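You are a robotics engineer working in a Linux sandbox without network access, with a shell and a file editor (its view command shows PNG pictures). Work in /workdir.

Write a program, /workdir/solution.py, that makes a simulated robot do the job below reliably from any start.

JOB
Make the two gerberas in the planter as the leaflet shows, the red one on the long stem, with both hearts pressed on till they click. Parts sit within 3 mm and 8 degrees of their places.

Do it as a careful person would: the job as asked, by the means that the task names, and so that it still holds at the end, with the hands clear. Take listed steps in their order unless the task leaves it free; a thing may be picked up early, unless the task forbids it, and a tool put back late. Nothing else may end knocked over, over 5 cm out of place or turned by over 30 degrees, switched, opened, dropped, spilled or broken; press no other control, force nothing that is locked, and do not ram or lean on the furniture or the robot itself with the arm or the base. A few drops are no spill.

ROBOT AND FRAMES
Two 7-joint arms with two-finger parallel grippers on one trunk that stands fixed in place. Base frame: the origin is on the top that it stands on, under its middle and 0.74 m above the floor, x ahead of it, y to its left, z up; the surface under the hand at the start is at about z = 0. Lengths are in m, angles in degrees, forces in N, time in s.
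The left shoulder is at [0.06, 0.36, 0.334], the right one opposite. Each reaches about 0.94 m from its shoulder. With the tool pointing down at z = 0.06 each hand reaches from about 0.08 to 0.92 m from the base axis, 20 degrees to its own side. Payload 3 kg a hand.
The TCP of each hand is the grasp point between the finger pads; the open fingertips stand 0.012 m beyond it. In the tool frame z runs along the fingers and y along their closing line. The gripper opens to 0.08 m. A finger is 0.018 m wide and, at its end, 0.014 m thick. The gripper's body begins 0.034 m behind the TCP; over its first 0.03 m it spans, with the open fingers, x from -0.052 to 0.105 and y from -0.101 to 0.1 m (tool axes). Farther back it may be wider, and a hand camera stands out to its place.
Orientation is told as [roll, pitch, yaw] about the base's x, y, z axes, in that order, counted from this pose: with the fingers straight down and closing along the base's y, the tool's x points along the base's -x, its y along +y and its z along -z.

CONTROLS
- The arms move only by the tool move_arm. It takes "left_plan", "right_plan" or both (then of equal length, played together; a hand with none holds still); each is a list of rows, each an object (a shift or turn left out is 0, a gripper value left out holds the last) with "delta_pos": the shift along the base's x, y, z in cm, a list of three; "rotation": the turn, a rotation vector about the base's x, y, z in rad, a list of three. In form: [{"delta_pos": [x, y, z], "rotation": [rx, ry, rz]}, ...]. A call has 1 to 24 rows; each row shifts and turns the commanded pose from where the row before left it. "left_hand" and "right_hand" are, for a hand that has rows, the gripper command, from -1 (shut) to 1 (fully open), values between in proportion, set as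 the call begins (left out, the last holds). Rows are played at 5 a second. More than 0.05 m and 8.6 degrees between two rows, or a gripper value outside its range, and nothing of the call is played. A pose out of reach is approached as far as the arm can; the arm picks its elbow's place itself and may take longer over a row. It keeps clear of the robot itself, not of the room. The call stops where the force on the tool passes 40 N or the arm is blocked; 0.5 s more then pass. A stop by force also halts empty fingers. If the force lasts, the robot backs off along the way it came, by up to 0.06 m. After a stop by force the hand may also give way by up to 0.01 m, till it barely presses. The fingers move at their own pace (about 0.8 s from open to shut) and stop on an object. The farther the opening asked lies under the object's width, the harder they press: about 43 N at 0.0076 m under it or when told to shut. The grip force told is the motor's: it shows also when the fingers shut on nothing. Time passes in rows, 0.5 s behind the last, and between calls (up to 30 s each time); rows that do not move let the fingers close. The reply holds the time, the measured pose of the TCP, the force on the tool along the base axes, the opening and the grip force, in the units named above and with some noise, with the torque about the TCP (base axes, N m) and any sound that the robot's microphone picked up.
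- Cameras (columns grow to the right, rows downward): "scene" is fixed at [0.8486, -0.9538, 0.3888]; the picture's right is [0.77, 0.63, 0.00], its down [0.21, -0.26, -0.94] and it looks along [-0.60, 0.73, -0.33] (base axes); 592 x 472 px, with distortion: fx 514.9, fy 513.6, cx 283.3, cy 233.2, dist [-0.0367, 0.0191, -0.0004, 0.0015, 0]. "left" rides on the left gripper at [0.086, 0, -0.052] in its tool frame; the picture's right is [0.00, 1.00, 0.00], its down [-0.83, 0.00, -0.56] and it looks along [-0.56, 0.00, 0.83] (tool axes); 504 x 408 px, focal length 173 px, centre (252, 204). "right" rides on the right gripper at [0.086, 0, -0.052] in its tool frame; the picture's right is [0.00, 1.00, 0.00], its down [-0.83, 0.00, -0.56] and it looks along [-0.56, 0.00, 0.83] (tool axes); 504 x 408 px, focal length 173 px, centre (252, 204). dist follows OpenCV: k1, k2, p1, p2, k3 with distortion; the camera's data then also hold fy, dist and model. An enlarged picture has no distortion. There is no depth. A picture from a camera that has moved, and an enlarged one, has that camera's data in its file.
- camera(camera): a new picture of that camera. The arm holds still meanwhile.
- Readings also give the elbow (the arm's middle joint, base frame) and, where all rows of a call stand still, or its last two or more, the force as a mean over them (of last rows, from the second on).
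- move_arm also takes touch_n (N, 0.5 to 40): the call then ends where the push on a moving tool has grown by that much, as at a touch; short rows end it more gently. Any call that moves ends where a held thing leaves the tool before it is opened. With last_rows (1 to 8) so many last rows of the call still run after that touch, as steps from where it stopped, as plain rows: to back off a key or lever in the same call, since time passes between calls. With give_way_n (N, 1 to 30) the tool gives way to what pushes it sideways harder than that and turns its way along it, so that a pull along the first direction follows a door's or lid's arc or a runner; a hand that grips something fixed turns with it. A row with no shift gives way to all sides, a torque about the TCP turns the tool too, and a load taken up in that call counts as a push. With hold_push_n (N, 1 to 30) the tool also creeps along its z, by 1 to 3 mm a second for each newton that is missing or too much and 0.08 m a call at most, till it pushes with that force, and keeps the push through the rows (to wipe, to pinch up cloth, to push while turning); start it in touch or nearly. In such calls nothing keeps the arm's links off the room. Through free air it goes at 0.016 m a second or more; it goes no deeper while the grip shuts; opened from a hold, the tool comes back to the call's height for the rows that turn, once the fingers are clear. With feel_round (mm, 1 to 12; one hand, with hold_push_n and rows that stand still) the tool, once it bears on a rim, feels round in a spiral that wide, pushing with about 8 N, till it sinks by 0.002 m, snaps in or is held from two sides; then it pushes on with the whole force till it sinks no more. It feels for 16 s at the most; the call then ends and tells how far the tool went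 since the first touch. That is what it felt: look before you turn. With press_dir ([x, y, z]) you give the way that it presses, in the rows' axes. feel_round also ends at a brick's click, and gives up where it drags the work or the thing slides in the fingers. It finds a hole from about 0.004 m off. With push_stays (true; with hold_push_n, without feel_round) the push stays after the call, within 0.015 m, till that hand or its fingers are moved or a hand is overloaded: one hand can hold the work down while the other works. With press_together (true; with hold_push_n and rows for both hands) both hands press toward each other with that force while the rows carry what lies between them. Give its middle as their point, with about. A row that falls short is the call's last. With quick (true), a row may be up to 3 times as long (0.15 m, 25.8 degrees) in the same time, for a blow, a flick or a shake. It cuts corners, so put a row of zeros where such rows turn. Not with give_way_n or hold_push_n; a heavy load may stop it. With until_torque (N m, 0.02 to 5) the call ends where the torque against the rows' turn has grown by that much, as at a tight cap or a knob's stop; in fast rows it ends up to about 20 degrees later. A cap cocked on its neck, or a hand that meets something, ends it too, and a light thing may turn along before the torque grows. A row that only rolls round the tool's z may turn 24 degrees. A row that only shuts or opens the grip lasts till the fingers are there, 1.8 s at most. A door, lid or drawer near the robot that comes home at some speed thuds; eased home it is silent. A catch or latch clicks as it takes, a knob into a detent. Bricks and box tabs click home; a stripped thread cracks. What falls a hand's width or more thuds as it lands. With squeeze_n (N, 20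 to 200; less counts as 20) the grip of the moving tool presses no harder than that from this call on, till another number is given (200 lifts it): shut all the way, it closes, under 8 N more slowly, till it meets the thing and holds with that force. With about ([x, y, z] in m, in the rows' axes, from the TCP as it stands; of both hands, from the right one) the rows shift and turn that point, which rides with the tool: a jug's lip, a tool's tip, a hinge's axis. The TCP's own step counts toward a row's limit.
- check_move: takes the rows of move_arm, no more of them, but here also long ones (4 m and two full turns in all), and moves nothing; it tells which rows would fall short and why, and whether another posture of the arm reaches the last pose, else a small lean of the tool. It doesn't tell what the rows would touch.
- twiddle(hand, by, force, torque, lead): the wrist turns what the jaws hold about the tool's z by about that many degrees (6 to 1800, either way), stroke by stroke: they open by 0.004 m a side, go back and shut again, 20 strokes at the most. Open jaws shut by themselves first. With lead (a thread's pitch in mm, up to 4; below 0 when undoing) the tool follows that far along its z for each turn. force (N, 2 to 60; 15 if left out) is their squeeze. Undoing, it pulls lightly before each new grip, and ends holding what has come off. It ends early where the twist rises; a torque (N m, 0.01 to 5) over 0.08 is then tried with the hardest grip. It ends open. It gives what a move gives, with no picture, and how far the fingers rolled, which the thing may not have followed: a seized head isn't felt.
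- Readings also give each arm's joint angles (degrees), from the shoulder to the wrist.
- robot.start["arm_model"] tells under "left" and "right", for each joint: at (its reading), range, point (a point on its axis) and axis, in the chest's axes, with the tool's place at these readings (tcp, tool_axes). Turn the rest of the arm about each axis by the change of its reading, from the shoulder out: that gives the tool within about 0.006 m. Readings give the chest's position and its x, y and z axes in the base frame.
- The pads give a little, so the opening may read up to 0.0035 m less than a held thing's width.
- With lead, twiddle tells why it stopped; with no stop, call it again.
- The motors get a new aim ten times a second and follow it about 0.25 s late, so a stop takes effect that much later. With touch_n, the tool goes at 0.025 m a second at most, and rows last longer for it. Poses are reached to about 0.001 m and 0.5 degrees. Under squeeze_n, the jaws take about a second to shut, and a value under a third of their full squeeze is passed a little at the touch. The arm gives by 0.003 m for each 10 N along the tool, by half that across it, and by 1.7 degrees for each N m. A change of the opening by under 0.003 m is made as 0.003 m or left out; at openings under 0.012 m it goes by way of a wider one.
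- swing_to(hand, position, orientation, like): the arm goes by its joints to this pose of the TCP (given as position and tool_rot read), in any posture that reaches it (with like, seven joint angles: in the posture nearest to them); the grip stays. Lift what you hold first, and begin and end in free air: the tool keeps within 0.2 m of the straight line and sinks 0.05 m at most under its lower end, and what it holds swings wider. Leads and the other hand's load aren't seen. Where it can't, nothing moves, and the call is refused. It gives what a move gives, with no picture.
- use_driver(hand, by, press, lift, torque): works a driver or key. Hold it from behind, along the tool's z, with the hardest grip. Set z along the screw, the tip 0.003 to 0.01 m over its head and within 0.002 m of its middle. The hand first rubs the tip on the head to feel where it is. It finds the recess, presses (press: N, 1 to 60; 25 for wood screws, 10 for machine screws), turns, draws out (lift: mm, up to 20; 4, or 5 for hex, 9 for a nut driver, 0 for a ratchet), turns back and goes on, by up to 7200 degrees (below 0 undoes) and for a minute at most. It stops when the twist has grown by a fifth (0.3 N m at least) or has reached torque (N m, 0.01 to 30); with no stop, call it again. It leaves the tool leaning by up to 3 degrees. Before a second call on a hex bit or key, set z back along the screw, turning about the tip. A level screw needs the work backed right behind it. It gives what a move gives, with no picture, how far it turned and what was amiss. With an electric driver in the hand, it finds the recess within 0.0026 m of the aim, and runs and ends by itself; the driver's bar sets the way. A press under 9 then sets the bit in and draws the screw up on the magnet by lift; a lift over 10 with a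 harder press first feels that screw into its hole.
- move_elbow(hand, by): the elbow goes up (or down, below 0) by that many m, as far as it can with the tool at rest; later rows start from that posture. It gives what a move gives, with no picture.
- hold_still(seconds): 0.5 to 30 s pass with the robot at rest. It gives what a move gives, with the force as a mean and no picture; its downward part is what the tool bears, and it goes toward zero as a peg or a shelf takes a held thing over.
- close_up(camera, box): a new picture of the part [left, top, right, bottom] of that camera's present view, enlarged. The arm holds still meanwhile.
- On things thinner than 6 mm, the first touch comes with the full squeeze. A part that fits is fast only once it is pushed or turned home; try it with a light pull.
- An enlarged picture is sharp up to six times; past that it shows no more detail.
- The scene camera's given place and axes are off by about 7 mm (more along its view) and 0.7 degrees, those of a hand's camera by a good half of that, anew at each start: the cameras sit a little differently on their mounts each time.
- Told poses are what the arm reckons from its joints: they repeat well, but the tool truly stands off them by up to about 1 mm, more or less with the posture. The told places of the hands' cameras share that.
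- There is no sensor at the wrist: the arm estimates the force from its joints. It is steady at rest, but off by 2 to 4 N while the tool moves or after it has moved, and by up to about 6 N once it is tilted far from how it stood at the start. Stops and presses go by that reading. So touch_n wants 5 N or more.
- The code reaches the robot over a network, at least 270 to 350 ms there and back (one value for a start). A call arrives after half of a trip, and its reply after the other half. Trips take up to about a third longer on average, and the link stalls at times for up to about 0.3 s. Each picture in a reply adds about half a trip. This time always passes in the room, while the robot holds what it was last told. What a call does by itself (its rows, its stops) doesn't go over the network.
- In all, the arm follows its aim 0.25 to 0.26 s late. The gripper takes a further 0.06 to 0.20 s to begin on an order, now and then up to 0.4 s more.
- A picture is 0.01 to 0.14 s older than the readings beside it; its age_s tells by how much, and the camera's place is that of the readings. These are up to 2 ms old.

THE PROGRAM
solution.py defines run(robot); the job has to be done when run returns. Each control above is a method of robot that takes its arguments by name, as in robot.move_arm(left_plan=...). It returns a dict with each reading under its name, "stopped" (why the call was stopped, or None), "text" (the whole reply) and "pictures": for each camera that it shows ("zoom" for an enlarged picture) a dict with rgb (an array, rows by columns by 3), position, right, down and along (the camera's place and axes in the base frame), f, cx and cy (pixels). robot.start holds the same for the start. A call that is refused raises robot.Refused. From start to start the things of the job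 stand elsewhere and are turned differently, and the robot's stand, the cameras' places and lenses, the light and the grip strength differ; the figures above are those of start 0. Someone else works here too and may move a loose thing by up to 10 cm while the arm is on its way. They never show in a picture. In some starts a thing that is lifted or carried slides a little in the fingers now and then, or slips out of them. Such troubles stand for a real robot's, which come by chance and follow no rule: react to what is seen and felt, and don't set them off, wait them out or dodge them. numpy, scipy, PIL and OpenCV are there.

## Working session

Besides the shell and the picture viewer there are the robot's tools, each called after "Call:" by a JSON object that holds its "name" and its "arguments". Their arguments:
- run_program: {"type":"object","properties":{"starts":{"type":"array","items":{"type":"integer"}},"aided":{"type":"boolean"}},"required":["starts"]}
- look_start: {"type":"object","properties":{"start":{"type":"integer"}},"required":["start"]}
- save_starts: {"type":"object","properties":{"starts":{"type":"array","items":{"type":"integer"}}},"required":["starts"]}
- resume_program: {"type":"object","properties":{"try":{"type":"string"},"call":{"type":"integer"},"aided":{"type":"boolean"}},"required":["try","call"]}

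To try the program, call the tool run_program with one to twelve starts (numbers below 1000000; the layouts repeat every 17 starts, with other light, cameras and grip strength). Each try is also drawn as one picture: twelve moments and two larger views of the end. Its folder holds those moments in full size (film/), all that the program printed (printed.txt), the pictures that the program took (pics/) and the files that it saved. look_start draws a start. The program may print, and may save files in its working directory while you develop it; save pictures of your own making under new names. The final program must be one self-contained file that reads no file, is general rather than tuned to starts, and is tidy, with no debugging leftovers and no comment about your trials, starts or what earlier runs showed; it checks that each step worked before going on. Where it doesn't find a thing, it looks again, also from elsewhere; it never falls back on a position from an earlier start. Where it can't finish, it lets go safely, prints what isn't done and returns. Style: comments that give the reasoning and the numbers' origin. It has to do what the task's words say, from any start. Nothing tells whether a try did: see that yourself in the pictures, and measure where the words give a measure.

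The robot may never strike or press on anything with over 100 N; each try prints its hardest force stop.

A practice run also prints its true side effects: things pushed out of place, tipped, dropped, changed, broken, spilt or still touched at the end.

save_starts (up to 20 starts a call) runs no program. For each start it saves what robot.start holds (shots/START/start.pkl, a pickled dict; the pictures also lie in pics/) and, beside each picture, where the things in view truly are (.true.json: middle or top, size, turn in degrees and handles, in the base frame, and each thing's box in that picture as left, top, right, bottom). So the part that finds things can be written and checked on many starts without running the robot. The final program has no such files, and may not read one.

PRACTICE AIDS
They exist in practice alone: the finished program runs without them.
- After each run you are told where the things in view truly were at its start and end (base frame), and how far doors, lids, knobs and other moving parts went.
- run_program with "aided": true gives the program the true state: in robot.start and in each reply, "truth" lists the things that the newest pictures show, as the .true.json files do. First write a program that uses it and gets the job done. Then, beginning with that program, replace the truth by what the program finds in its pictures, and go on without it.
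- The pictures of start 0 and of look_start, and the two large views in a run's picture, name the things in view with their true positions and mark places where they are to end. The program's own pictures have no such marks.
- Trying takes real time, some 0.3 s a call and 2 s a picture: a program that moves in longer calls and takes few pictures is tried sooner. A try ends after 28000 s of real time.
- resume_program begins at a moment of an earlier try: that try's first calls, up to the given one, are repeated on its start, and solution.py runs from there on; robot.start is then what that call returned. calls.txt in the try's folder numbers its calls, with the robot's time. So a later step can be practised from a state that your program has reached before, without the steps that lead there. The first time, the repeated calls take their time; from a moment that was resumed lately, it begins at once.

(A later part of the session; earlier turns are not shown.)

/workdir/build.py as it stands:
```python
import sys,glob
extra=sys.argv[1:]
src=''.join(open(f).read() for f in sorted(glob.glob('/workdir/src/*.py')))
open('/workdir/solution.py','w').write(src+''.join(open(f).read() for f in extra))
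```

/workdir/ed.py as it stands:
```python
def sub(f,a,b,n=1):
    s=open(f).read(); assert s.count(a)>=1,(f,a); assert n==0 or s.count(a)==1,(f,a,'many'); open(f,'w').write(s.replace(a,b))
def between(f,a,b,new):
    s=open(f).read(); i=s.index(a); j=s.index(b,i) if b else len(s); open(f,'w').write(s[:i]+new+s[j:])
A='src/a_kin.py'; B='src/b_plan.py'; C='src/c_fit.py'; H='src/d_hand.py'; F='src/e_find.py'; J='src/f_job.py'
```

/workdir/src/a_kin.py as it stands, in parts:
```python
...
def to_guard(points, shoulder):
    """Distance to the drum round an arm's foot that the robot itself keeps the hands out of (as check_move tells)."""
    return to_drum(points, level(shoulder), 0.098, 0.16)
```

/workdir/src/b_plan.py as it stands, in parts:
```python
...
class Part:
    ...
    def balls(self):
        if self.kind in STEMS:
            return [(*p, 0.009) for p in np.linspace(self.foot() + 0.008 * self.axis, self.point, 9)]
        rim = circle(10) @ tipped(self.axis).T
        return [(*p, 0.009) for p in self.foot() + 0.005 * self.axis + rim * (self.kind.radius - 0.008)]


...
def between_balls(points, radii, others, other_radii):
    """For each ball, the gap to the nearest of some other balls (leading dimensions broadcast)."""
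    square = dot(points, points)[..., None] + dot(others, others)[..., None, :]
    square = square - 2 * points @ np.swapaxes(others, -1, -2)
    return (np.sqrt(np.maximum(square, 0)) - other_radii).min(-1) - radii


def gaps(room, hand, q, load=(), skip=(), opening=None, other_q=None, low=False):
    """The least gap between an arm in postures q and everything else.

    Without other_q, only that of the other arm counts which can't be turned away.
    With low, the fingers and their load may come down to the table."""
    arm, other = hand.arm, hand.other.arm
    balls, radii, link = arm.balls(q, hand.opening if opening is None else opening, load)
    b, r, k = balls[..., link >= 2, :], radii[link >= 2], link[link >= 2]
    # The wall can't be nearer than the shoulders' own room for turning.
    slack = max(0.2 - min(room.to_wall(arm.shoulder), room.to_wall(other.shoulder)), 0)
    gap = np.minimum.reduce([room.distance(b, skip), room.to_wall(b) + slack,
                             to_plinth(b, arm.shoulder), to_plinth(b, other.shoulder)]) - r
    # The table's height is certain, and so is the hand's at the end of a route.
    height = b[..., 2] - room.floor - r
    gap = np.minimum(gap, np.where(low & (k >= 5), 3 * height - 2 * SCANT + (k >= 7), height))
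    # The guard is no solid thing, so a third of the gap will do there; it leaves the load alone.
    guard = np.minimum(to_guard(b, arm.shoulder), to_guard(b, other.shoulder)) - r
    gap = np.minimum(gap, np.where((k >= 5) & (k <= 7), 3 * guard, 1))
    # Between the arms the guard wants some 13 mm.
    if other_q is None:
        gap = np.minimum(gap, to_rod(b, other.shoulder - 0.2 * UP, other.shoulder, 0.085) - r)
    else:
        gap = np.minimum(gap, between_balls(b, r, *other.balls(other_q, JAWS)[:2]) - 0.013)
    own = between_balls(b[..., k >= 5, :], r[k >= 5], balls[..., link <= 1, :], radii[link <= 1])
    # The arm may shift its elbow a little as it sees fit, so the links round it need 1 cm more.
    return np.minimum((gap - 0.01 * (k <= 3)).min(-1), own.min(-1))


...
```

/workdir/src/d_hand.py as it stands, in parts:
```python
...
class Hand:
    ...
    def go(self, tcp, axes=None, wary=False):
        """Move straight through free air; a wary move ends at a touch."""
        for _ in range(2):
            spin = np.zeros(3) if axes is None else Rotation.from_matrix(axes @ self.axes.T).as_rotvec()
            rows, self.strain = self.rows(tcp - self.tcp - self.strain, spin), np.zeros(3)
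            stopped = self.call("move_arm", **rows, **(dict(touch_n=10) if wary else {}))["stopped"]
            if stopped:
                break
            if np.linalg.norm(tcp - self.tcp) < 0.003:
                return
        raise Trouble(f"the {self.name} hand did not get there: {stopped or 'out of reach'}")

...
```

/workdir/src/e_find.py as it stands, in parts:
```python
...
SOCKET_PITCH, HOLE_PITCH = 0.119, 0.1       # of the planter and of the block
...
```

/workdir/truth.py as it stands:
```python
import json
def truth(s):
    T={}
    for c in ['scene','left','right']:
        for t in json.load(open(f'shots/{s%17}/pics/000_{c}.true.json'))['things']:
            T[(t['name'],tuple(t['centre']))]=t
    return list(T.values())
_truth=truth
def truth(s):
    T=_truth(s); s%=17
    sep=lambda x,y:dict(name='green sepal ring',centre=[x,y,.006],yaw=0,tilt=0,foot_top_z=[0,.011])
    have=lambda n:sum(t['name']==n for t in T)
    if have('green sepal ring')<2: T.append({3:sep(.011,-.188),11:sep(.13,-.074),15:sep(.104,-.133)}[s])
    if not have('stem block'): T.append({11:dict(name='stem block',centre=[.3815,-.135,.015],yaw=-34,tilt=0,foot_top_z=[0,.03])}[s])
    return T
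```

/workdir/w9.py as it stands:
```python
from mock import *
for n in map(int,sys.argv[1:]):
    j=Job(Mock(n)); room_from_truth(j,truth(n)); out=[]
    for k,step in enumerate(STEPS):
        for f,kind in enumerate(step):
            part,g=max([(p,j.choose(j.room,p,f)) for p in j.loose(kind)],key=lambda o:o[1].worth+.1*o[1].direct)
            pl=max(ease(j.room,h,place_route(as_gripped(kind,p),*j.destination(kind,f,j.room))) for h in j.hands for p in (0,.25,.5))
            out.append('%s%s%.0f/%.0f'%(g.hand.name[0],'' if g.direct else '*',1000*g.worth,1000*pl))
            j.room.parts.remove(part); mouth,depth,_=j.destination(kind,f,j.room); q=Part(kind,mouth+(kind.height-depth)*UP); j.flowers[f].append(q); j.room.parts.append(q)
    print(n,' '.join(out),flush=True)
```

```bash
cd /workdir && cat src/c_fit.py src/e_find.py
```

```text
# ---------------------------------------------------------------- measuring by outlines

class View:
    """A picture with its camera: the eye's place, and right, down and along as columns."""

    def __init__(self, picture, eye, axes):
        self.rgb = np.asarray(picture["rgb"])
        self.eye, self.axes = eye, axes
        # The camera's data count from the picture's corner; here a pixel's middle is a whole number.
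        self.f, self.middle = picture["f"], np.array([picture["cx"], picture["cy"]], float) - 0.5
        self.size = np.array(self.rgb.shape[1::-1])
        self.edge_maps = {}

    def pixels(self, points):
        local = (points - self.eye) @ self.axes
        return local[..., :2] / np.maximum(local[..., 2:], 1e-3) * self.f + self.middle

    def rays(self, pixels):
        flat = (np.asarray(pixels, float) - self.middle) / self.f
        return unit(np.concatenate([flat, np.ones_like(flat[..., :1])], -1) @ self.axes.T)

    def at_height(self, pixels, z):
        rays = self.rays(pixels)
        return self.eye + rays * ((z - self.eye[2]) / np.minimum(rays[..., 2:], -1e-3))

    def scale(self, point):
        """Pixels to the metre at a point, or amid several."""
        return self.f / max(np.mean((point - self.eye) @ self.axes[:, 2]), 0.02)

    def edges(self, blur):
        """Edge direction as cosine and sine of twice its angle, weighted by how the edge stands out
        from its surroundings. Light, shade and which side is the brighter then don't matter."""
        blur = round(max(blur, 1.0) * 2) / 2
        if blur not in self.edge_maps:
            image = cv2.GaussianBlur(np.log(self.rgb.astype(np.float32) + 20), (0, 0), blur)
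            dx, dy = (cv2.Sobel(image, cv2.CV_32F, i, 1 - i) * (blur / 8) for i in (1, 0))
            xx, yy, xy = (dx * dx).sum(2), (dy * dy).sum(2), (dx * dy).sum(2)
            # Steps of under about 3 % are grain.
            usual = 0.5 * (xx + yy) + cv2.GaussianBlur(xx + yy, (0, 0), 2.5 * blur) + 0.012 ** 2
            self.edge_maps[blur] = np.dstack([xx - yy, 2 * xy]) / usual[..., None]
        return self.edge_maps[blur]


def looked_up(image, pixels):
    return map_coordinates(image, np.moveaxis(pixels, -1, 0)[::-1], order=1)


class Outline:
    """Edges of a round thing, with heights counted from a point on its axis.

    arcs: (radius, height, from, to, weight), in degrees from the side that faces the camera;
    sides: (radius, height, radius, height, weight), the two flanks between two circles;
    rough: how far the true edges stray from these; leaning: whether the thing may stand askew."""

    def __init__(self, arcs, sides=(), rough=0.00015, leaning=False):
        self.arcs, self.sides, self.rough, self.leaning = list(arcs), list(sides), rough, leaning

    def drawn(self, view, point, axis):
        """Pixels along the edges, and their weighted normals in the form that View.edges has. Poses may be arrays."""
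        toward = view.eye - point
        toward = toward - axis * dot(toward, axis)[..., None]
        frame = np.stack([unit(toward), np.cross(axis, unit(toward)), axis + 0 * toward], -2)
        points, tangents, weights = [], [], []
        for radius, height, first, last, weight in self.arcs:
            a = np.radians(np.arange(first + 5, last, 10))
            points.append(np.c_[radius * np.cos(a), radius * np.sin(a), height + 0 * a])
            tangents.append(np.c_[-np.sin(a), np.cos(a), 0 * a])
            weights.append(np.full(len(a), weight / len(a)))
        for r0, h0, r1, h1, weight in self.sides:
            # Flanks show only where the camera stands to the side of the thing.
            cos = min(max(r0, r1) / max(np.linalg.norm(toward, axis=-1).mean(), 1e-6), 1.0)
            for sin in (-np.sqrt(1 - cos * cos), np.sqrt(1 - cos * cos)):
                a, b = np.array([r0 * cos, r0 * sin, h0]), np.array([r1 * cos, r1 * sin, h1])
                points.append(np.linspace(a, b, 10))
                tangents.append(np.tile(unit(b - a), (10, 1)))
                weights.append(np.full(10, weight / 20 * (cos < 0.7)))
        points, weights = point[..., None, :] + np.concatenate(points) @ frame, np.concatenate(weights)
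        pixels = view.pixels(points)
        tx, ty = np.moveaxis(unit(view.pixels(points + 1e-4 * np.concatenate(tangents) @ frame) - pixels), -1, 0)
        return pixels, np.stack([ty * ty - tx * tx, -2 * tx * ty], -1) * (weights / weights.sum())[:, None]

    def match(self, view, point, axis, slack=0.0):
        """How well the picture bears the outline out there: about 0 for not at all, 1 for wholly."""
        pixels, normals = self.drawn(view, point, axis)
        edges = view.edges(max(self.rough, slack) * view.scale(point))
        return sum(dot(looked_up(edges[..., k], pixels), normals[..., k]) for k in (0, 1))

    def search(self, view, point, axis, reach):
        """The best match within reach across the line of sight: the ray to it, and how good it is."""
        pixels, normals = self.drawn(view, point, axis)
        scale = view.scale(point)
        n = int(min(reach * scale, 200)) + 2
        edges = np.pad(view.edges(max(self.rough, 0.0003) * scale), ((n, n), (n, n), (0, 0)))
        score = np.zeros((2 * n + 1, 2 * n + 1), np.float32)
        for (u, v), normal in zip(np.round(pixels).astype(int), normals.astype(np.float32)):
            if 0 <= u < view.size[0] and 0 <= v < view.size[1]:
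                score += edges[v:v + 2 * n + 1, u:u + 2 * n + 1] @ normal
        v, u = np.unravel_index(np.argmax(score), score.shape)
        return view.rays(view.pixels(point) + [u - n, v - n]), float(score[v, u])

    def polish(self, views, point, axis, shifts, leans=()):
        """The best match in all views near a pose, free along the given shifts and about the given
        axes of lean. Their lengths are the first steps, in m and rad."""
        shifts, leans = np.reshape(shifts, (-1, 3)), np.reshape(leans, (-1, 3))

        def pose(x):
            return point + x[:len(shifts)] @ shifts, unit(axis + np.cross(x[len(shifts):] @ leans, axis))

        def misfit(x):
            lean = x[len(shifts):]
            return 0.001 * lean @ lean - np.mean([self.match(view, *pose(x)) for view in views])

        n = len(shifts) + len(leans)
        best = minimize(misfit, np.zeros(n), method="Nelder-Mead",
                        options=dict(initial_simplex=np.vstack([np.zeros(n), np.eye(n)]), xatol=0.03, fatol=1e-3))
        return (*pose(best.x), -best.fun)

    def sight(self, view, point, axis, reach):
        """The ray to the thing's reference point, to a fraction of a pixel, and the match."""
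        ray, _ = self.search(view, point, axis, reach)
        point = view.eye + ray * ((point - view.eye) @ axis / (ray @ axis))
        leans = 0.005 * across(axis) if self.leaning else ()
        point, _, match = self.polish([view], point, axis, 0.0002 * across(axis), leans)
        return unit(point - view.eye), match


def meeting_point(eyes, rays, height, doubt):
    """The point nearest to some rays (each good to 0.2 mm), at a height known within the doubt."""
    rows = [np.eye(3) - np.outer(ray, ray) for ray in rays]
    a = np.vstack(rows + [UP * 0.0002 / doubt])
    b = np.concatenate([row @ eye for row, eye in zip(rows, eyes)] + [[height * 0.0002 / doubt]])
    point = np.linalg.lstsq(a, b, rcond=None)[0]
    return point, max(np.linalg.norm(row @ (point - eye)) for row, eye in zip(rows, eyes))


# Outlines, with radii and heights as fitted to enlarged pictures. Hub: 19 mm wide, a 6.4 mm hole and
# 0.5 mm chamfers. Heart: a fluted drum under a prickly dome. Socket: a brass funnel.
HUB_OUTLINE = Outline([(0.0095, -0.0005, -110, 110, 0.7), (0.009, 0, 0, 360, 0.7), (0.0032, -0.0005, 0, 360, 1),
                       (0.0037, 0, 110, 250, 0.2), (0.0095, -0.009, -70, 70, 0.2)])
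HEART_OUTLINE = Outline([(0.014, -0.014, -90, 90, 1), (0.0133, -0.003, 100, 260, 0.6)],
                        [(0.014, -0.013, 0.014, -0.007, 0.3)], rough=0.0007)
SOCKET_OUTLINE = Outline([(0.0079, -0.0003, 0, 360, 1), (0.0058, 0, 0, 360, 0.5), (0.0043, -0.0018, 0, 360, 1)])


def pin_outline(rings=0):
    """A stem's tip and pin, with its collar or the topmost of so many rings."""
    bare = PIN - rings * SEPAL.height
    below = (0.009 if rings else 0.0085, -bare, -140, 140, 1)
    return Outline([(0.0018, 0, 0, 360, 0.6), (0.003, -0.0018, 110, 250, 0.4), below],
                   [(0.003, 0.001 - bare, 0.003, -0.0018, 0.4 + 15 * bare)], leaning=True)


def stem_outline(kind):
    """A whole stem from its tip, with the shaft and the chamfered foot."""
    pin, foot = pin_outline(), -kind.height
    return Outline(pin.arcs + [(0.004, foot + 0.0017, -90, 90, 0.7), (0.0032, foot, -60, 60, 0.3)],
                   pin.sides + [(0.004, foot + 0.002, 0.004, foot + 0.03, 1), (0.004, foot + 0.03, 0.004, -0.06, 0.7)])


def outline_of(kind):
    return pin_outline() if kind in STEMS else HEART_OUTLINE if kind is HEART else HUB_OUTLINE


# ---------------------------------------------------------------- finding things from high above

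CELL = 0.002
GRID = np.moveaxis(np.mgrid[-0.2:0.95:CELL, -0.9:0.9:CELL, 0:1], 0, -1)[:, :, 0]      # all the table within reach
FELT = np.array([0.194, 0.054])             # the planter's green top, inside its frame
SOCKET_PITCH, HOLE_PITCH = 0.119, 0.1       # of the planter and of the block
FALL = 0.5                                  # a part may drop 0.2 m before the hand halts, and bounce 0.3 m farther


def features(view):
    """Rays to a picture's SIFT features, and their descriptors."""
    grey = cv2.cvtColor(view.rgb, cv2.COLOR_RGB2GRAY)
    size = 1000 / view.size[0]
    grey = cv2.resize(grey, None, fx=size, fy=size, interpolation=cv2.INTER_AREA if size < 1 else cv2.INTER_CUBIC)
    spots, descriptors = cv2.SIFT_create(3000).detectAndCompute(grey, None)
    return view.rays((np.reshape([spot.pt for spot in spots], (-1, 2)) + 0.5) / size - 0.5), descriptors


def stereo(one, two):
    """The places of features that two views share."""
    (a, ours), (b, theirs), base = features(one), features(two), two.eye - one.eye
    if min(len(a), len(b)) < 2:
        return np.zeros((0, 3))
    # Partners lie in one plane with both eyes, up to the cameras' errors of about 1.5 degrees.
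    possible = (abs(unit(np.cross(a, base)) @ b.T) < 0.025).astype(np.uint8)
    pairs = [best[0] for best in cv2.BFMatcher().knnMatch(ours, theirs, 2, mask=possible)
             if len(best) == 2 and best[0].distance < 0.7 * best[1].distance]
    a, b = a[[pair.queryIdx for pair in pairs]], b[[pair.trainIdx for pair in pairs]]
    cos = dot(a, b)
    depth = (a @ base - cos * (b @ base)) / np.maximum(1 - cos * cos, 1e-6)
    return (one.eye + a * depth[:, None])[(depth > 0) & (cos < 0.996)]


def find_leaflet(pairs):
    """The leaflet, from pairs of views: most features lie on its print, in a plane of known lean."""
    points = np.vstack([stereo(*pair) for pair in pairs])
    points = points[(points[:, 2] > 0.015) & (points[:, 2] < LEAFLET_HEIGHT + 0.01) & (apart(points, 0) < 1.2)]
    if len(points) < 40:
        return None
    setback = points[:, 2] * np.tan(LEAFLET_LEAN)

    def off(x):
        return points @ heading(x[0]) - setback - x[1]

    guess = max(((yaw, offset) for yaw in np.radians(np.arange(-120, 121, 3)) for offset in np.arange(0.1, 1, 0.008)),
                key=lambda x: (abs(off(x)) < 0.008).sum())
    yaw, offset = least_squares(off, guess, loss="cauchy", f_scale=0.004).x
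    back = heading(yaw)
    along = points[abs(off((yaw, offset))) < 0.012] @ np.cross(UP, back)
    along = max((along[abs(along - middle) < LEAFLET_WIDTH / 2] for middle in along), key=len, default=along)
    if len(along) < 40:
        return None
    first, last = np.percentile(along, [1, 99])
    # Where the print hasn't all been seen, the rest of it may lie to either side.
    half = LEAFLET_WIDTH - 0.01 - (last - first) / 2
    return back * offset + np.cross(UP, back) * (first + last) / 2, back, half


def work_area(room, points):
    """Whether table places lie within the arms' reach and before the strip along the wall."""
    middle, back, _ = room.leaflet
    return ((points - middle) @ back < STORE_FRONT + 0.02) & (apart(points, 0) < 0.92)


class Chart:
    """A view with its colours counted from the table's own, which takes out the light's cast."""

    def __init__(self, view, room):
        self.view = view
        self.free = work_area(room, GRID)
        # The leaflet has flowers and hearts printed on it.
        self.cover(room.leaflet_corners())
        table = GRID[::3, ::3][(self.free & (GRID[..., 0] > 0) & (apart(GRID, 0) < 0.7))[::3, ::3]]
        table = np.log(self.sample(table[None])[0] + 10.0)
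        # In any light the table is paler than the kit's wood and petals, which may fill most of a close view.
        table = table[(table.min(1) > np.log(30)) & (np.ptp(table, axis=1) < 0.42)]
        self.white = np.median(table, axis=0) if len(table) > 5 else np.full(3, np.log(200.0))

    def sample(self, points):
        pixels = self.view.pixels(points).astype(np.float32)
        return cv2.remap(self.view.rgb, pixels[..., 0], pixels[..., 1], cv2.INTER_LINEAR)

    def shows(self, colour, points=None):
        """Where a two-dimensional array of places, or else the picture, has a colour. The limits lie midway
        between the things' logarithms of red over green, green over blue and brightness (given in brackets)."""
        rgb = self.view.rgb if points is None else self.sample(points)
        r, g, b = np.moveaxis(np.log(rgb + np.float32(10)) - self.white, -1, 0)
        warm, yellow, bright = r - g, g - b, np.maximum(r, g)
        tests = {"red": [warm > 0.55],                                                          # (1.0, -0.1, 0)
                 "yellow": [yellow > 0.7, warm > -0.05, warm < 0.55, bright > -0.4],            # (0.2, 1.1, 0.1)
                 "green": [warm < -0.12, yellow > 0.03],                                        # (-0.3, 0.3, -0.5)
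                 "brown": [warm > 0.05, warm < 0.55, yellow > 0, bright < -0.35],               # (0.2, 0.2, -0.7)
                 "wood": [warm > 0.1, warm < 0.4, yellow > 0.08, yellow < 0.4, bright > -0.6],  # (0.2, 0.2, -0.15)
                 "table": [abs(warm) < 0.1, abs(yellow) < 0.15, bright > -0.45]}
        return np.logical_and.reduce(tests[colour])

    def cover(self, corners):
        """Leave out what lies behind a convex thing with these corners."""
        flat = self.view.at_height(self.view.pixels(corners), 0.005)
        cells = np.clip((flat - GRID[0, 0])[:, 1::-1] / CELL, -9999, 9999).round().astype(np.int32)
        self.free = cv2.fillConvexPoly(self.free.astype(np.uint8), cv2.convexHull(cells), 0) > 0

    def strange(self, colour, room):
        """A picture that is 1 where a colour shows, but only 0.5 where something known may account for it."""
        planter, felt = box_corners(room.planter, PLANTER + 0.004), box_corners(room.planter, np.append(FELT, 0))
        known = [] if colour == "red" else [(planter[1::2], 0.5)] if colour == "green" else [(planter, 0.5), (felt, 1)]
        known += [(part.corners(), 0.5) for part in room.parts if colour in (part.kind.colour, "brown")]
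        if colour == "brown" and room.block:
            known.append((box_corners(room.block, BLOCK + [0.016, 0.016, 0.004]), 0.5))
        weight = np.ones(self.view.rgb.shape[:2], np.float32)
        for corners, value in known + [(room.leaflet_corners(), 0.5)]:
            pixels = np.clip(self.view.pixels(corners), -9999, 9999).astype(np.int32)
            cv2.fillConvexPoly(weight, cv2.convexHull(pixels), value)
        # The heart's golden prickles leave small holes in its brown.
        return weight * cv2.morphologyEx(self.shows(colour).astype(np.uint8), cv2.MORPH_CLOSE, np.ones((5, 5)))

    def mask(self, colour, height):
        """Where the plane at a height shows a colour, but for what is covered."""
        points = GRID + height * UP
        eye = self.view.eye
        behind = ((eye + (points - eye) * (eye[2] - 0.005) / (eye[2] - height) - GRID[0, 0]) / CELL).astype(np.float32)
        free = cv2.remap(self.free.astype(np.uint8), behind[..., 1], behind[..., 0], cv2.INTER_NEAREST)
        return self.shows(colour, points) * free.astype(np.float32)

    def discs(self, kind, height):
        """(score, place) for the blobs of a kind's size and colour, with none of that colour round them."""
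        radius = np.hypot(*np.mgrid[-30:31, -30:31]) * CELL - kind.radius
        score = contrast(self.mask(kind.colour, height), radius < -0.002, (radius > 0.003) & (radius < 0.012))
        # A sepal ring's leaves fill two thirds of their circle.
        score /= 0.65 if kind is SEPAL else 1
        found = []
        while score.max() > 0.6:
            place = GRID.reshape(-1, 3)[score.argmax()]
            # Things on the floor beyond the table's edge have no table round them.
            round_it = place + (kind.radius + 0.015) * circle(24)[None]
            if height > 0.05 or self.shows("table", round_it).mean() > 0.4:
                found.append((score.max(), place))
            score[apart(GRID, place) < kind.radius + 0.01] = 0
        return found

    def oblong(self, colour, height, size, known):
        """Score, middle and yaw of the best rectangle of a colour.
        A half hidden one fits in many places, so the known place, if any, has a head start."""
        mask, best = self.mask(colour, height), (0, GRID[0, 0], known[1] if known else 0)
        offsets = np.moveaxis(np.mgrid[-56:57, -56:57], 0, -1) * CELL
        for step, count in ((10, 9), (1.5, 4)):
            for yaw in best[2] + np.radians(step) * np.arange(-count, count + 1):
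                over = (abs(offsets @ turn(2, yaw)[:2, :2]) - size / 2).max(-1)
                score = contrast(mask, over < 0, (over > 0.002) & (over < 0.012))
                if known and abs(np.sin(yaw - known[1])) < 0.04:
                    score += 0.08 * (apart(GRID, known[0]) < 0.004)
                best = max(best, (score.max(), GRID.reshape(-1, 3)[score.argmax()], yaw), key=lambda option: option[0])
        return best

    def stem(self, kind, feet):
        """For stems standing at these places: how green their length is, and how bare beyond their ends."""
        def green(heights):
            return self.shows("green", feet[:, None] + heights[:, None] * UP).mean(1)

        beyond = np.r_[np.linspace(0, 0.018, 6), kind.height + np.linspace(0.012, 0.035, 8)]
        return green(np.linspace(BLOCK[2] + 0.005, kind.height, 30)) - 0.5 * green(beyond)


def contrast(mask, inside, outside):
    return cv2.filter2D(mask, -1, inside / inside.sum() - outside / outside.sum(), borderType=cv2.BORDER_CONSTANT)


def find_box(charts, colour, height, size, known):
    """Middle and yaw of a box from the views that show it about as well as the best one, or None."""
    found = sorted((chart.oblong(colour, height, size, known) for chart in charts), key=lambda option: -option[0])
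    score, middle, _ = found[0]
    found = [option for option in found if option[0] > score - 0.1 and apart(option[1], middle) < 0.025]
    if score < 0.5:
        return None
    _, middles, yaws = map(np.array, zip(*found))
    # A box is the same after half a turn, so twice its yaw is averaged.
    return middles.mean(0), np.angle(np.exp(2j * yaws).sum()) / 2


def find_stems(charts, block, kinds):
    """Stems of these kinds in the block's two holes, as far as they show."""
    near = np.mgrid[-0.014:0.0141:0.001, -0.014:0.0141:0.001, 0:1].reshape(3, -1).T
    found = {}
    for side in (-1, 1):
        feet = level(block[0]) + side * HOLE_PITCH / 2 * heading(block[1]) + near
        for kind in kinds:
            # Each view may be off by a few millimetres, so each finds its own best place.
            scores = [chart.stem(kind, feet) - 8 * apart(near, 0) for chart in charts]
            weights = np.array([max(score.max(), 0.01) ** 4 for score in scores])
            foot = np.average([feet[score.argmax()] for score in scores], axis=0, weights=weights)
            found[side, kind] = np.mean([score.max() for score in scores]), Part(kind, foot + kind.height * UP)
    options = [[found[key] for key in zip(sides, kinds)] for sides in ((-1, 1), (1, -1))]
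    return [part for score, part in max(options, key=lambda option: sum(score for score, _ in option)) if score > 0.3]


def find_discs(charts, kind, count, foot=0.0):
    """The best so many rings or hearts of a kind that lie at a height."""
    widest = foot + (0.007 if kind is HEART else 0.003)
    sightings = sorted((disc for chart in charts for disc in chart.discs(kind, widest)), key=lambda disc: -disc[0])
    parts = []
    while sightings and len(parts) < count:
        score, place = sightings[0]
        same = [p for s, p in sightings if s > score - 0.1 and apart(p, place) < 0.025]
        parts.append(Part(kind, np.mean(same, axis=0) + (foot + kind.height) * UP))
        sightings = [(s, p) for s, p in sightings if apart(p, place) > 0.025]
    return parts
```

```bash
cd /workdir && cat src/e_find_z.py; cat dev_truth.py dev_log.py dev_run.py
```

```text
# ---------------------------------------------------------------- parts that lie anyhow

# A part as it looks from one of its ends (way: 1 from the top, -1 from the foot), with heights counted from that end.
# edges: what shows there; inner and outer: just within and without its silhouette;
# skin: points of its patterned surface.
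Figure = namedtuple("Figure", "way edges inner outer skin")


def dish(inner, outer, height, sag=0.0):
    """Points spread over a ring, which sinks by the sag towards its rim."""
    k = np.arange(160)
    radius = np.sqrt(inner ** 2 + (outer ** 2 - inner ** 2) * k / 160)
    return np.c_[radius * np.cos(2.4 * k), radius * np.sin(2.4 * k), height - sag * (radius / outer) ** 2]


def figures(kind):
    """How a part looks from either end; radii and heights as for the outlines above."""
    if kind in STEMS:
        def rod(more):
            flanks = [(0.003, 0, 0.003, -PIN, 1), (0.0085, -PIN, 0.004, -0.056, 1),
                      (0.004, -0.06, 0.004, -kind.height, 2)]
            return Outline([(0.001, end, 0, 360, 0.4) for end in (1.5 * more, -kind.height - 1.5 * more)],
                           [(r0 + more, h0, r1 + more, h1, weight) for r0, h0, r1, h1, weight in flanks])

        edges = Outline([], stem_outline(kind).sides + [(0.0085, -PIN - 0.002, 0.004, -0.056, 0.5)])
        return [Figure(1, edges, rod(-0.002), rod(0.002), None)]
    if kind is HEART:
        def drum(more, upper, lower):
            radius = 0.014 + more
            return Outline([(radius, upper, 90, 270, 1), (radius, lower, -90, 90, 1)],
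                           [(radius, upper, radius, lower, 0.4)])

        foot = Outline([(0.0138, 0, 90, 270, 0.6), (0.014, -0.01, -90, 90, 0.4), (0.003, -0.001, 0, 360, 1)],
                       rough=0.0005)
        dome = dish(0, 0.012, 0, 0.003)
        return [Figure(1, HEART_OUTLINE, drum(-0.003, -0.004, -0.012), drum(0.003, -0.002, -0.014), dome),
                Figure(-1, foot, drum(-0.003, -0.002, -0.01), drum(0.003, 0, -0.012), dish(0, 0.007, 0))]
    foot = Outline([(0.0094, 0, 0, 360, 1), (0.0032, -0.0012, 0, 360, 1), (0.0044, 0, 0, 360, 0.3)])
    return [Figure(way, edges, Outline([(r, height, 0, 360, 1) for r in (kind.radius - 0.007, kind.radius / 2)]),
                   Outline([(kind.radius + 0.002, height, 0, 360, 1)]), dish(0.012, kind.radius - 0.003, height))
            for way, edges, height in ((1, HUB_OUTLINE, -0.0085), (-1, foot, -0.002))]


class Search:
    """The search for one part in close views from several sides."""

    def __init__(self, views, kind, room):
        self.views, self.kind, self.room = views, kind, room
        self.colours = [Chart(view, room).strange(kind.colour, room) for view in views]
        self.greys = [np.log(view.rgb.mean(2, dtype=np.float32) + 20) for view in views]

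    def score(self, figure, middle, axis, slack):
        """How well the views bear out poses that are right within the slack.

        Colour and edges give up to 1 each, and the views' agreement on the pattern up to 0.5;
        so it takes more than one of them to get well over 1."""
        kind, inner, outer, shape, patterns = self.kind, 0, 0, 0, []
        end = middle + axis * kind.height / 2
        for view, colour, grey in zip(self.views, self.colours, self.greys):
            def blurred(image, blur):
                return cv2.GaussianBlur(image, (0, 0), blur * view.scale(middle))

            def coloured(outline):
                pixels, normals = outline.drawn(view, end, axis)
                return dot(looked_up(colour, pixels), np.linalg.norm(normals, axis=-1))

            colour = blurred(colour, max(slack, 0.0007))
            inner, outer = inner + coloured(figure.inner), outer + coloured(figure.outer)
            shape += figure.edges.match(view, end, axis, slack / 2)
            if kind not in STEMS:
                first = unit(np.cross(axis, heading(1)))
                skin = view.pixels(end[:, None] + figure.skin @ np.stack([first, np.cross(axis, first), axis], -2))
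                pattern = blurred(grey, max(slack / 2, 0.0005)) - blurred(grey, max(2 * slack, 0.002))
                patterns.append(unit(np.tanh(10 * looked_up(pattern, skin))))
        shape += 0.5 * sum(dot(a, b) for a, b in zip(patterns, patterns[1:] + patterns[:1]))
        # Any printed or round thing has a pattern and edges, so they count only where the colour is right.
        score = inner - outer + shape * np.minimum(2 * inner / len(self.views), 1)
        # It can't reach into the table, nor be in the place of another part.
        sunk = np.maximum(self.half_height(axis) - middle[:, 2] - 0.004, 0)
        taken = np.any([np.linalg.norm(middle - part.middle(), axis=1) < (0.016 if part.kind is HEART else 0.007)
                        for part in self.room.parts], axis=0)
        return score / len(self.views) - 40 * sunk - taken

    def half_height(self, axis):
        return self.kind.height / 2 * abs(axis[..., 2]) + 0.9 * self.kind.radius * apart(axis, 0)

    def evolve(self, figure, place, reach):
        """Breed poses from a scatter round a place, looking ever more sharply. Half of them begin lying flat."""
        rng, kind = np.random.default_rng(0), self.kind
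        count = 30000 if kind in STEMS else 5000        # a thin thing is the more easily missed
        middle, propped = level(place + rng.uniform(-reach, reach, (count, 3))), rng.integers(2, size=count)
        if kind in STEMS:
            lean = np.pi / 2 + propped * rng.normal(0, 0.3, count)
        else:
            lean = propped * rng.uniform(0, np.pi / 2, count)
        axis = (turn(2, rng.uniform(0, 2 * np.pi, count)) @ turn(1, lean))[..., 2]
        ground = place[2] if place[2] > PLANTER[2] + 0.03 else self.room.ground(middle)
        middle[:, 2] = ground + self.half_height(axis) + propped * rng.uniform(-0.005, 0.01, count)
        for slack in np.geomspace(0.004, 0.00015, 16):
            scores = self.score(figure, middle, axis, slack)
            best = np.argsort(-scores)[:40]
            steps = rng.normal(0, slack, (2, 12, 40, 3)) * np.linspace(0, 1.5, 12)[:, None, None]
            middle = np.vstack(middle[best] + steps[0])
            axis = unit(np.vstack(axis[best] + steps[1] / max(kind.radius, kind.height / 2)))
            if kind in STEMS:
                axis[40:80] *= -1       # it is nearly alike from both ends
        return scores.max(), middle[0], axis[0] * figure.way

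    def best(self, place, reach):
        """The score and the pose of what is most like the part within reach of a place."""
        score, middle, axis = max((self.evolve(figure, place, reach) for figure in figures(self.kind)),
                                  key=lambda found: found[0])
        half, ground = self.kind.height / 2, self.room.ground(middle)
        # The height tells more surely than the lean that it lies flat.
        if abs(axis[2]) > 0.96 and middle[2] < ground + half + 0.002:
            axis, middle[2] = UP * np.sign(axis[2]), middle[2] if ground else half
        return score, Part(self.kind, middle + half * axis, axis)


def hiding_places(charts, kind, room, near):
    """Where to look for a missing part, the likeliest first: where views from above show its colour
    unaccounted for; then on and round the planter, whose colours and flowers may hide it."""
    found = []
    for chart in charts:
        strange = (chart.strange(kind.colour, room) == 1).astype(np.uint8)
        strange = cv2.morphologyEx(strange, cv2.MORPH_OPEN, np.ones((3, 3)))
        _, _, sizes, pixels = cv2.connectedComponentsWithStats(strange)
        for size, pixel in zip(sizes[1:, cv2.CC_STAT_AREA], pixels[1:]):
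            ray = np.linspace(chart.view.at_height(pixel, 0.2), chart.view.at_height(pixel, 0.01), 60)
            # A sixth of a heart has 1 square centimetre, a large ring 65.
            if 0.0001 < size / chart.view.scale(ray[-1]) ** 2 < 0.009 and work_area(room, ray[-1]):
                found.append(ray[np.argmax(np.append(room.distance(ray[:-1]) < 0.006, True))])
    found = [place for place in found if apart(place, near) < FALL]

    def doubt(place):
        # The part itself lies near the hand, and shows in most views.
        return apart(place, near) / 0.2 - 3 * sum(apart(np.array(found), place) < 0.03) / len(charts)

    places = []
    for place in sorted(found, key=doubt):
        if len(places) < 4 and all(apart(place, other) > 0.04 for other in places):
            places.append(place)
    middle, yaw = room.planter
    round_it = [middle + turn(2, yaw) @ [x, y, -0.03 * bool(y)] for y in (0, 0.07, -0.07) for x in (-0.08, 0, 0.08)]
    heads = [part.point for part in room.parts if part.kind is SEPAL and part.point[2] > 0.1]
    return places[:2] + sorted(places[2:] + round_it + heads + [level(near)], key=lambda place: apart(place, near))

# ---- development only: the room from the true state
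NAMES={'short green stem':SHORT_STEM,'long green stem':LONG_STEM,'green sepal ring':SEPAL,'large yellow petal ring':LARGE_YELLOW,'large red petal ring':LARGE_RED,'small yellow petal ring':SMALL_YELLOW,'small red petal ring':SMALL_RED,'brown flower heart':HEART}
def room_from_truth(job,T,first=True):
    room=job.room
    for t in T:
        c=np.array(t['centre']); yaw=np.radians(t['yaw'])
        if t['name']=='leaflet':
            back=heading(yaw+np.pi/2); back*=np.sign(back@c)
            room.leaflet=(level(c)-back*0.0965,back,0.215)
        elif t['name']=='stick planter':
            if room.planter is None or apart(room.planter[0],c)>0.004:
                room.planter=(level(c)+UP*.052,yaw)
                s=[room.planter[0]+k*0.0595*heading(yaw) for k in(-1,1)]
                job.sockets=sorted(s,key=lambda p:p[1])
        elif t['name']=='stem block': room.block=(level(c)+UP*.03,yaw)
        elif t['name'] in NAMES:
            k=NAMES[t['name']]; p=level(c)+UP*k.height
            if t['foot_top_z'][0]>0.01 or t['tilt']>10: continue
            old=[o for o in job.loose(k) if apart(o.point,p)<0.12]
            if old and (not first or min(apart(o.point,p) for o in old)<.01): min(old,key=lambda o:apart(o.point,p)).point=p
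            elif not any(h.held and h.held.kind is k and apart(h.tcp,p)<0.02 for h in job.hands): room.parts.append(Part(k,p))
    if first:
        m,b,_=room.leaflet; pts=[p.point for p in room.parts]+[m+k*.21*np.cross(UP,b) for k in(-1,1)]+[h.arm.shoulder for h in job.hands]
        job.table=cv2.convexHull(np.array(pts,np.float32)[:,:2].copy())

# ---- development only: a log of the calls
import pickle,time
class Logged:
    def __init__(self,robot):
        self.robot=robot; self.start=robot.start; self.Refused=robot.Refused; self.n=0; self.pics=0; self.truth=robot.start.get('truth'); self.file=open('log.txt','w'); self.t0=time.time()
    def __getattr__(self,name):
        def call(**k):
            import sys
            who=[]; f=sys._getframe(2)
            while f and len(who)<3:
                if f.f_code.co_name not in('call','run','<lambda>','<module>','_run_code','_run_module_code','run_path','_run_module_as_main'): who.append(f.f_code.co_name)
                f=f.f_back
            try: r=getattr(self.robot,name)(**k)
            except self.Refused as e:
                print('REFUSED',name,e,k.get('hand'),np.round(k.get('position',0),3),np.round(k.get('like',0)),file=self.file,flush=True); raise
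            self.n+=1
            if r.get('truth') is not None and r.get('pictures'): self.truth=r['truth']
            n=k.get('hand') or k.get('camera') or ('left' if 'left_plan' in k else 'right')
            line=f"{self.n} {time.time()-self.t0:.0f}s {name} {n} {'<'.join(who)}"
            if name in('camera','close_up'): self.pics+=1; line+=f' #{self.pics}'
            if n+'_position' in r:
                line+=f" t={r['clock']} {r[n+'_position']} {r[n+'_tool_rot']} F{r[n+'_wrist_force']} w={r[n+'_width']} q={np.round(r[n+'_joint angles']).astype(int).tolist()}".replace(', ',',')
                if 'like' in k: line+=' dq=%.1f'%abs(np.array(k['like'])-r[n+'_joint angles']).max()
            extra={a:b for a,b in r.items() if a not in self.start and 'mean' not in a and a not in('truth','pictures','taken','every row is in reach') and 'allow a turn' not in a and 'times' not in a}
            print(line,r.get('stopped') or '',extra or '',file=self.file,flush=True)
            return r
        return call

import sys
def note(*a): print(*a,file=LOG[0].file,flush=True)
LOG=[]
_print=print
def print(*a,**k):
    _print(*a,**k)
    if a and isinstance(a[0],Exception) and not isinstance(a[0],Trouble): _print(__import__('traceback').format_exc())
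    if 'file' not in k: _print('>>>',*a,file=LOG[0].file,flush=True)
_sight=Outline.sight
def sight(self,view,point,axis,reach):
    ray,m=_sight(self,view,point,axis,reach); d=point-view.eye; off=ray*(d@axis/(ray@axis))-d; who=sys._getframe(1).f_code.co_name
    LOG[0].cases.append(dict(pic=LOG[0].pics,eye=view.eye,axes=view.axes,f=view.f,middle=view.middle,point=point,axis=axis,reach=reach,who=who,match=m,outline=(self.arcs,self.sides,self.rough,self.leaning)))
    note('   sight %.2f'%m,(off*1000).round(1),who); return ray,m
Outline.sight=sight
def odd():
    for t in LOG[0].truth or []:
        if t['name'] in NAMES and t['tilt']>3: note('>>> odd',t['name'],t['centre'],'yaw',t['yaw'],'tilt',t['tilt'],t['foot_top_z'])
_read=Bench.read
def read(self,views,before):
    r=_read(self,views,before); note('READ',r,[(p.kind.name[:9],*p.point[:2].round(3).tolist()) for p in self.loose()],np.round(self.room.planter[0],3) if self.room.planter else None); odd(); return r
Bench.read=read
_pick=Job.pick
def pick(self,part,g): note('PICK',part.kind.name,part.point.round(3),g.hand.name,'worth %.3f'%g.worth,'pitch %.2f'%upright_pitch(g.held),g.direct,'tilt %.0f'%np.degrees(np.arccos(part.axis[2]))); return _pick(self,part,g)
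Job.pick=pick
_rem=Hand.remeasure
def remeasure(self):
    p,a=self.held.point.copy(),self.held.axis.copy(); _rem(self)
    note('SLIDE',((self.held.point-p)*1000).round(1),np.degrees(self.held.axis-a).round(1))
Hand.remeasure=remeasure
_lower=Job.lower
def lower(self,hand,mouth,depth):
    n=LOG[0].n; _lower(self,hand,mouth,depth); note('SHORT',hand.held.kind.name,round(1000*(hand.carried().foot()[2]-mouth[2]+depth),1),'calls',LOG[0].n-n,'off',(1000*(hand.carried().foot()-mouth)[:2]).round(1))
Job.lower=lower
_run=run
def run(robot):
    LOG.append(Logged(robot)); LOG[0].cases=[]
    try: _run(LOG[0])
    finally: pickle.dump(LOG[0].cases,open('cases.pkl','wb'))
_best=Search.best
def best(self,place,reach):
    s,p=_best(self,place,reach); note('>>> SEARCH',self.kind.name,place.round(3),'score %.2f'%s,p.middle().round(3),'tilt %.0f'%np.degrees(np.arccos(p.axis[2])),'pics',LOG[0].pics); odd()
    r=self.room; pickle.dump(dict(kind=self.kind.name,aim=place,reach=reach,views=[dict(jpg=cv2.imencode('.png',v.rgb)[1],eye=v.eye,axes=v.axes,f=v.f,middle=v.middle) for v in self.views],
        state=dict(leaflet=r.leaflet,planter=r.planter,block=r.block,parts=[(p.kind.name,p.point,p.axis) for p in r.parts])),open('search%d.pkl'%LOG[0].n,'wb'))
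    return s,p
Search.best=best
```

```bash
cd /workdir && cat > ap1.py <<'EOF'
from ed import *
sub(H,'''            if stopped:
                break
            if np.linalg.norm(tcp - self.tcp) < 0.003:
                return
''','''            # A touch at the very end of the way does no harm.
            if np.linalg.norm(tcp - self.tcp) < (0.0015 if stopped else 0.003):
                return
            if stopped:
                break
''')
sub(B,'''    # The guard is no solid thing, so a third of the gap will do there; it leaves the load alone.
    guard = np.minimum(to_guard(b, arm.shoulder), to_guard(b, other.shoulder)) - r
    gap = np.minimum(gap, np.where((k >= 5) & (k <= 7), 3 * guard, 1))
''','''    # The guard is no solid thing: within 7 mm it may refuse a move, beyond that it needs no margin to speak of.
    # It leaves the load alone.
    guard = np.minimum(to_guard(b, arm.shoulder), to_guard(b, other.shoulder)) - r
    gap = np.minimum(gap, np.where((k >= 5) & (k <= 7), np.maximum(3 * (guard - 0.006), 0.5 * guard), 1))
''')
sub(B,'''    own = between_balls(b[..., k >= 5, :], r[k >= 5], balls[..., link <= 1, :], radii[link <= 1])
''','''    own = between_balls(b[..., k >= 4, :], r[k >= 4], balls[..., link <= 1, :], radii[link <= 1])
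    # A folded forearm may lie close along the shoulder, as the joints alone decide that gap.
    own = np.where(k[k >= 4] == 4, 3 * own + 0.003, own)
''')
sub(F,'SOCKET_PITCH, HOLE_PITCH = 0.119, 0.1 ','SOCKET_PITCH, HOLE_PITCH = 0.116, 0.1 ')
EOF
cp -r src /tmp/src_old; PYTHONPATH=. python3 ap1.py && python3 build.py dev_truth.py dev_log.py dev_run.py && cat mock.py | head -30 && (timeout 500 python3 w9.py 5 2 & timeout 500 python3 w9.py 6 1; wait)
```

```text
import pickle,time,sys,copy
for f in 'src/a_kin.py src/b_plan.py src/c_fit.py src/d_hand.py src/e_find.py src/e_find_z.py src/f_job.py dev_truth.py'.split(): exec(compile(open(f).read(),f,'exec'))
from truth import truth
class Mock:
    class Refused(Exception): pass
    def __init__(s,n):
        s.start=pickle.load(open(f'shots/{n}/start.pkl','rb')); s.A={k:Arm(k,s.start) for k in('left','right')}
        s.q={k:np.radians(s.start[k+'_joint angles'])*s.A[k].sign for k in s.A}; s.w={k:.08 for k in s.A}; s.n=0; s.swings=0
    def reply(s):
        s.n+=1; r={'stopped':None,'text':''}
        for k,a in s.A.items():
            p,R=a.frames(s.q[k])[6]; r[k+'_position']=p.tolist(); r[k+'_tool_rot']=Rotation.from_matrix(R@TOOL_DOWN).as_euler('xyz',degrees=True).tolist()
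            r[k+'_joint angles']=np.degrees(s.q[k]*a.sign).tolist(); r[k+'_width']=s.w[k]
        return r
    def swing_to(s,hand,position,orientation,like): s.swings+=1; s.q[hand]=np.radians(like)*s.A[hand].sign; return s.reply()
    def check_move(s,**k): return {'stopped':None}
    def move_arm(s,touch_n=None,**k):
        for n,a in s.A.items():
            if n+'_hand' in k: s.w[n]=(k[n+'_hand']+1)*.04
            if n+'_plan' in k:
                p,R=a.frames(s.q[n])[6]
                for row in k[n+'_plan']:
                    p=p+np.array(row.get('delta_pos',[0,0,0]))/100; R=Rotation.from_rotvec(row.get('rotation',[0,0,0])).as_matrix()@R
                if k[n+'_plan']!=[{}]:
                    s.q[n]=track(a,s.q[n],p,R)
        return s.reply()
def jac(arm,q):
    F=arm.frames(q); p=F[6][0]; J=np.zeros((6,7))
    for k,(o,r) in enumerate(F):
        ax=r[:,1] if k%2 else r[:,2]
6 l20/20 r20/20 l20/20 r20/20 l20/20 l18/20 r20/20 r20/20 l20/20 l-1000/20
5 l20/20 l20/20 l15/20 l*13/20 l17/20 l20/20 r*17/20 r18/20 l20/20 r*-2/20
1 l20/20 l20/20 l20/20 l20/20 l18/20 l20/20 l18/20 l20/20 l18/20 r10/20
2 r20/20 l20/20 r20/20 l20/20 r20/20 r*9/20 l18/20 l20/20 l18/20 l16/20
```

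```bash
cd /workdir && mkdir -p /tmp/oldw && cp -r src_bak7 /tmp/oldw/src 2>/dev/null; cd /tmp/oldw && for f in mock.py w9.py truth.py dev_truth.py shots; do ln -sfn /workdir/$f $f; done; cp --remove-destination /workdir/mock.py /workdir/w9.py .; (timeout 560 python3 w9.py 6 5 2 1 0 3 4 7 8 > /tmp/old.txt & cd /workdir; timeout 560 python3 w9.py 0 3 4 7 8 9 10 11 12 > /tmp/new.txt; wait); cat /tmp/old.txt; echo; cat /tmp/new.txt
```

```text
6 l20/20 r20/20 l20/20 r20/20 l20/20 l18/20 r20/20 r20/20 l20/20 l-1000/20
5 l20/20 l20/20 l15/20 l*15/20 l17/20 l20/20 r*17/20 r18/20 l20/20 r*-2/20
2 l20/20 l20/20 l20/20 r20/20 l20/20 r*15/20 l20/20 l20/20 l18/20 l16/20
1 l20/20 l20/20 l20/20 l20/20 l18/20 l20/20 l18/20 l20/20 l18/20 r10/20
0 l20/20 l20/20 l20/20 r18/20 l18/20 l20/20 l*17/20 r18/20 l20/20 l18/20
3 l20/20 l20/20 r16/20 r20/20 l20/20 r20/20 l17/20 l20/20 l20/20 l16/20
4 l20/20 l20/20 l18/20 r17/20 l20/20 l20/20 l20/20 l20/20 r17/20 l*17/20
7 l20/20 l20/20 l18/20 l20/20 r*20/20 l20/20 l18/20 r18/20 l18/20 r18/20
8 l20/20 l20/20 l20/20 r20/20 l20/20 l20/20 l20/20 r20/20 r18/20 r16/20

0 l20/20 l20/20 l17/20 r18/20 l18/20 l20/20 l*17/20 r18/20 l20/20 l18/20
3 l20/20 l20/20 r16/20 r20/20 l20/20 r20/20 l17/20 l20/20 l20/20 l16/20
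4 l20/20 r20/20 l18/20 r17/20 l20/20 l18/20 l20/20 l18/20 l*17/20 r*10/20
7 l20/20 l20/20 l18/20 l20/20 r*20/20 l20/20 l18/20 r18/20 l18/20 r18/20
8 l20/20 l20/20 l20/20 r20/20 l20/20 l20/20 l20/20 r20/20 r16/20 r20/20
9 l20/20 l20/20 l20/20 l20/20 r*20/20 l20/20 l16/20 r18/20 l20/20 r*17/20
10 l20/20 l20/20 r20/20 r18/20 l20/20 l20/20 r20/20 l*19/20 l20/20 r20/20
11 l20/20 l20/20 l20/20 r16/20 r16/20 l20/20 r16/20 l20/20 l20/20 r16/20
12 r20/20 r20/20 r20/20 l*20/20 r20/20 r20/20 l18/20 l16/20 r20/20 r20/20
```

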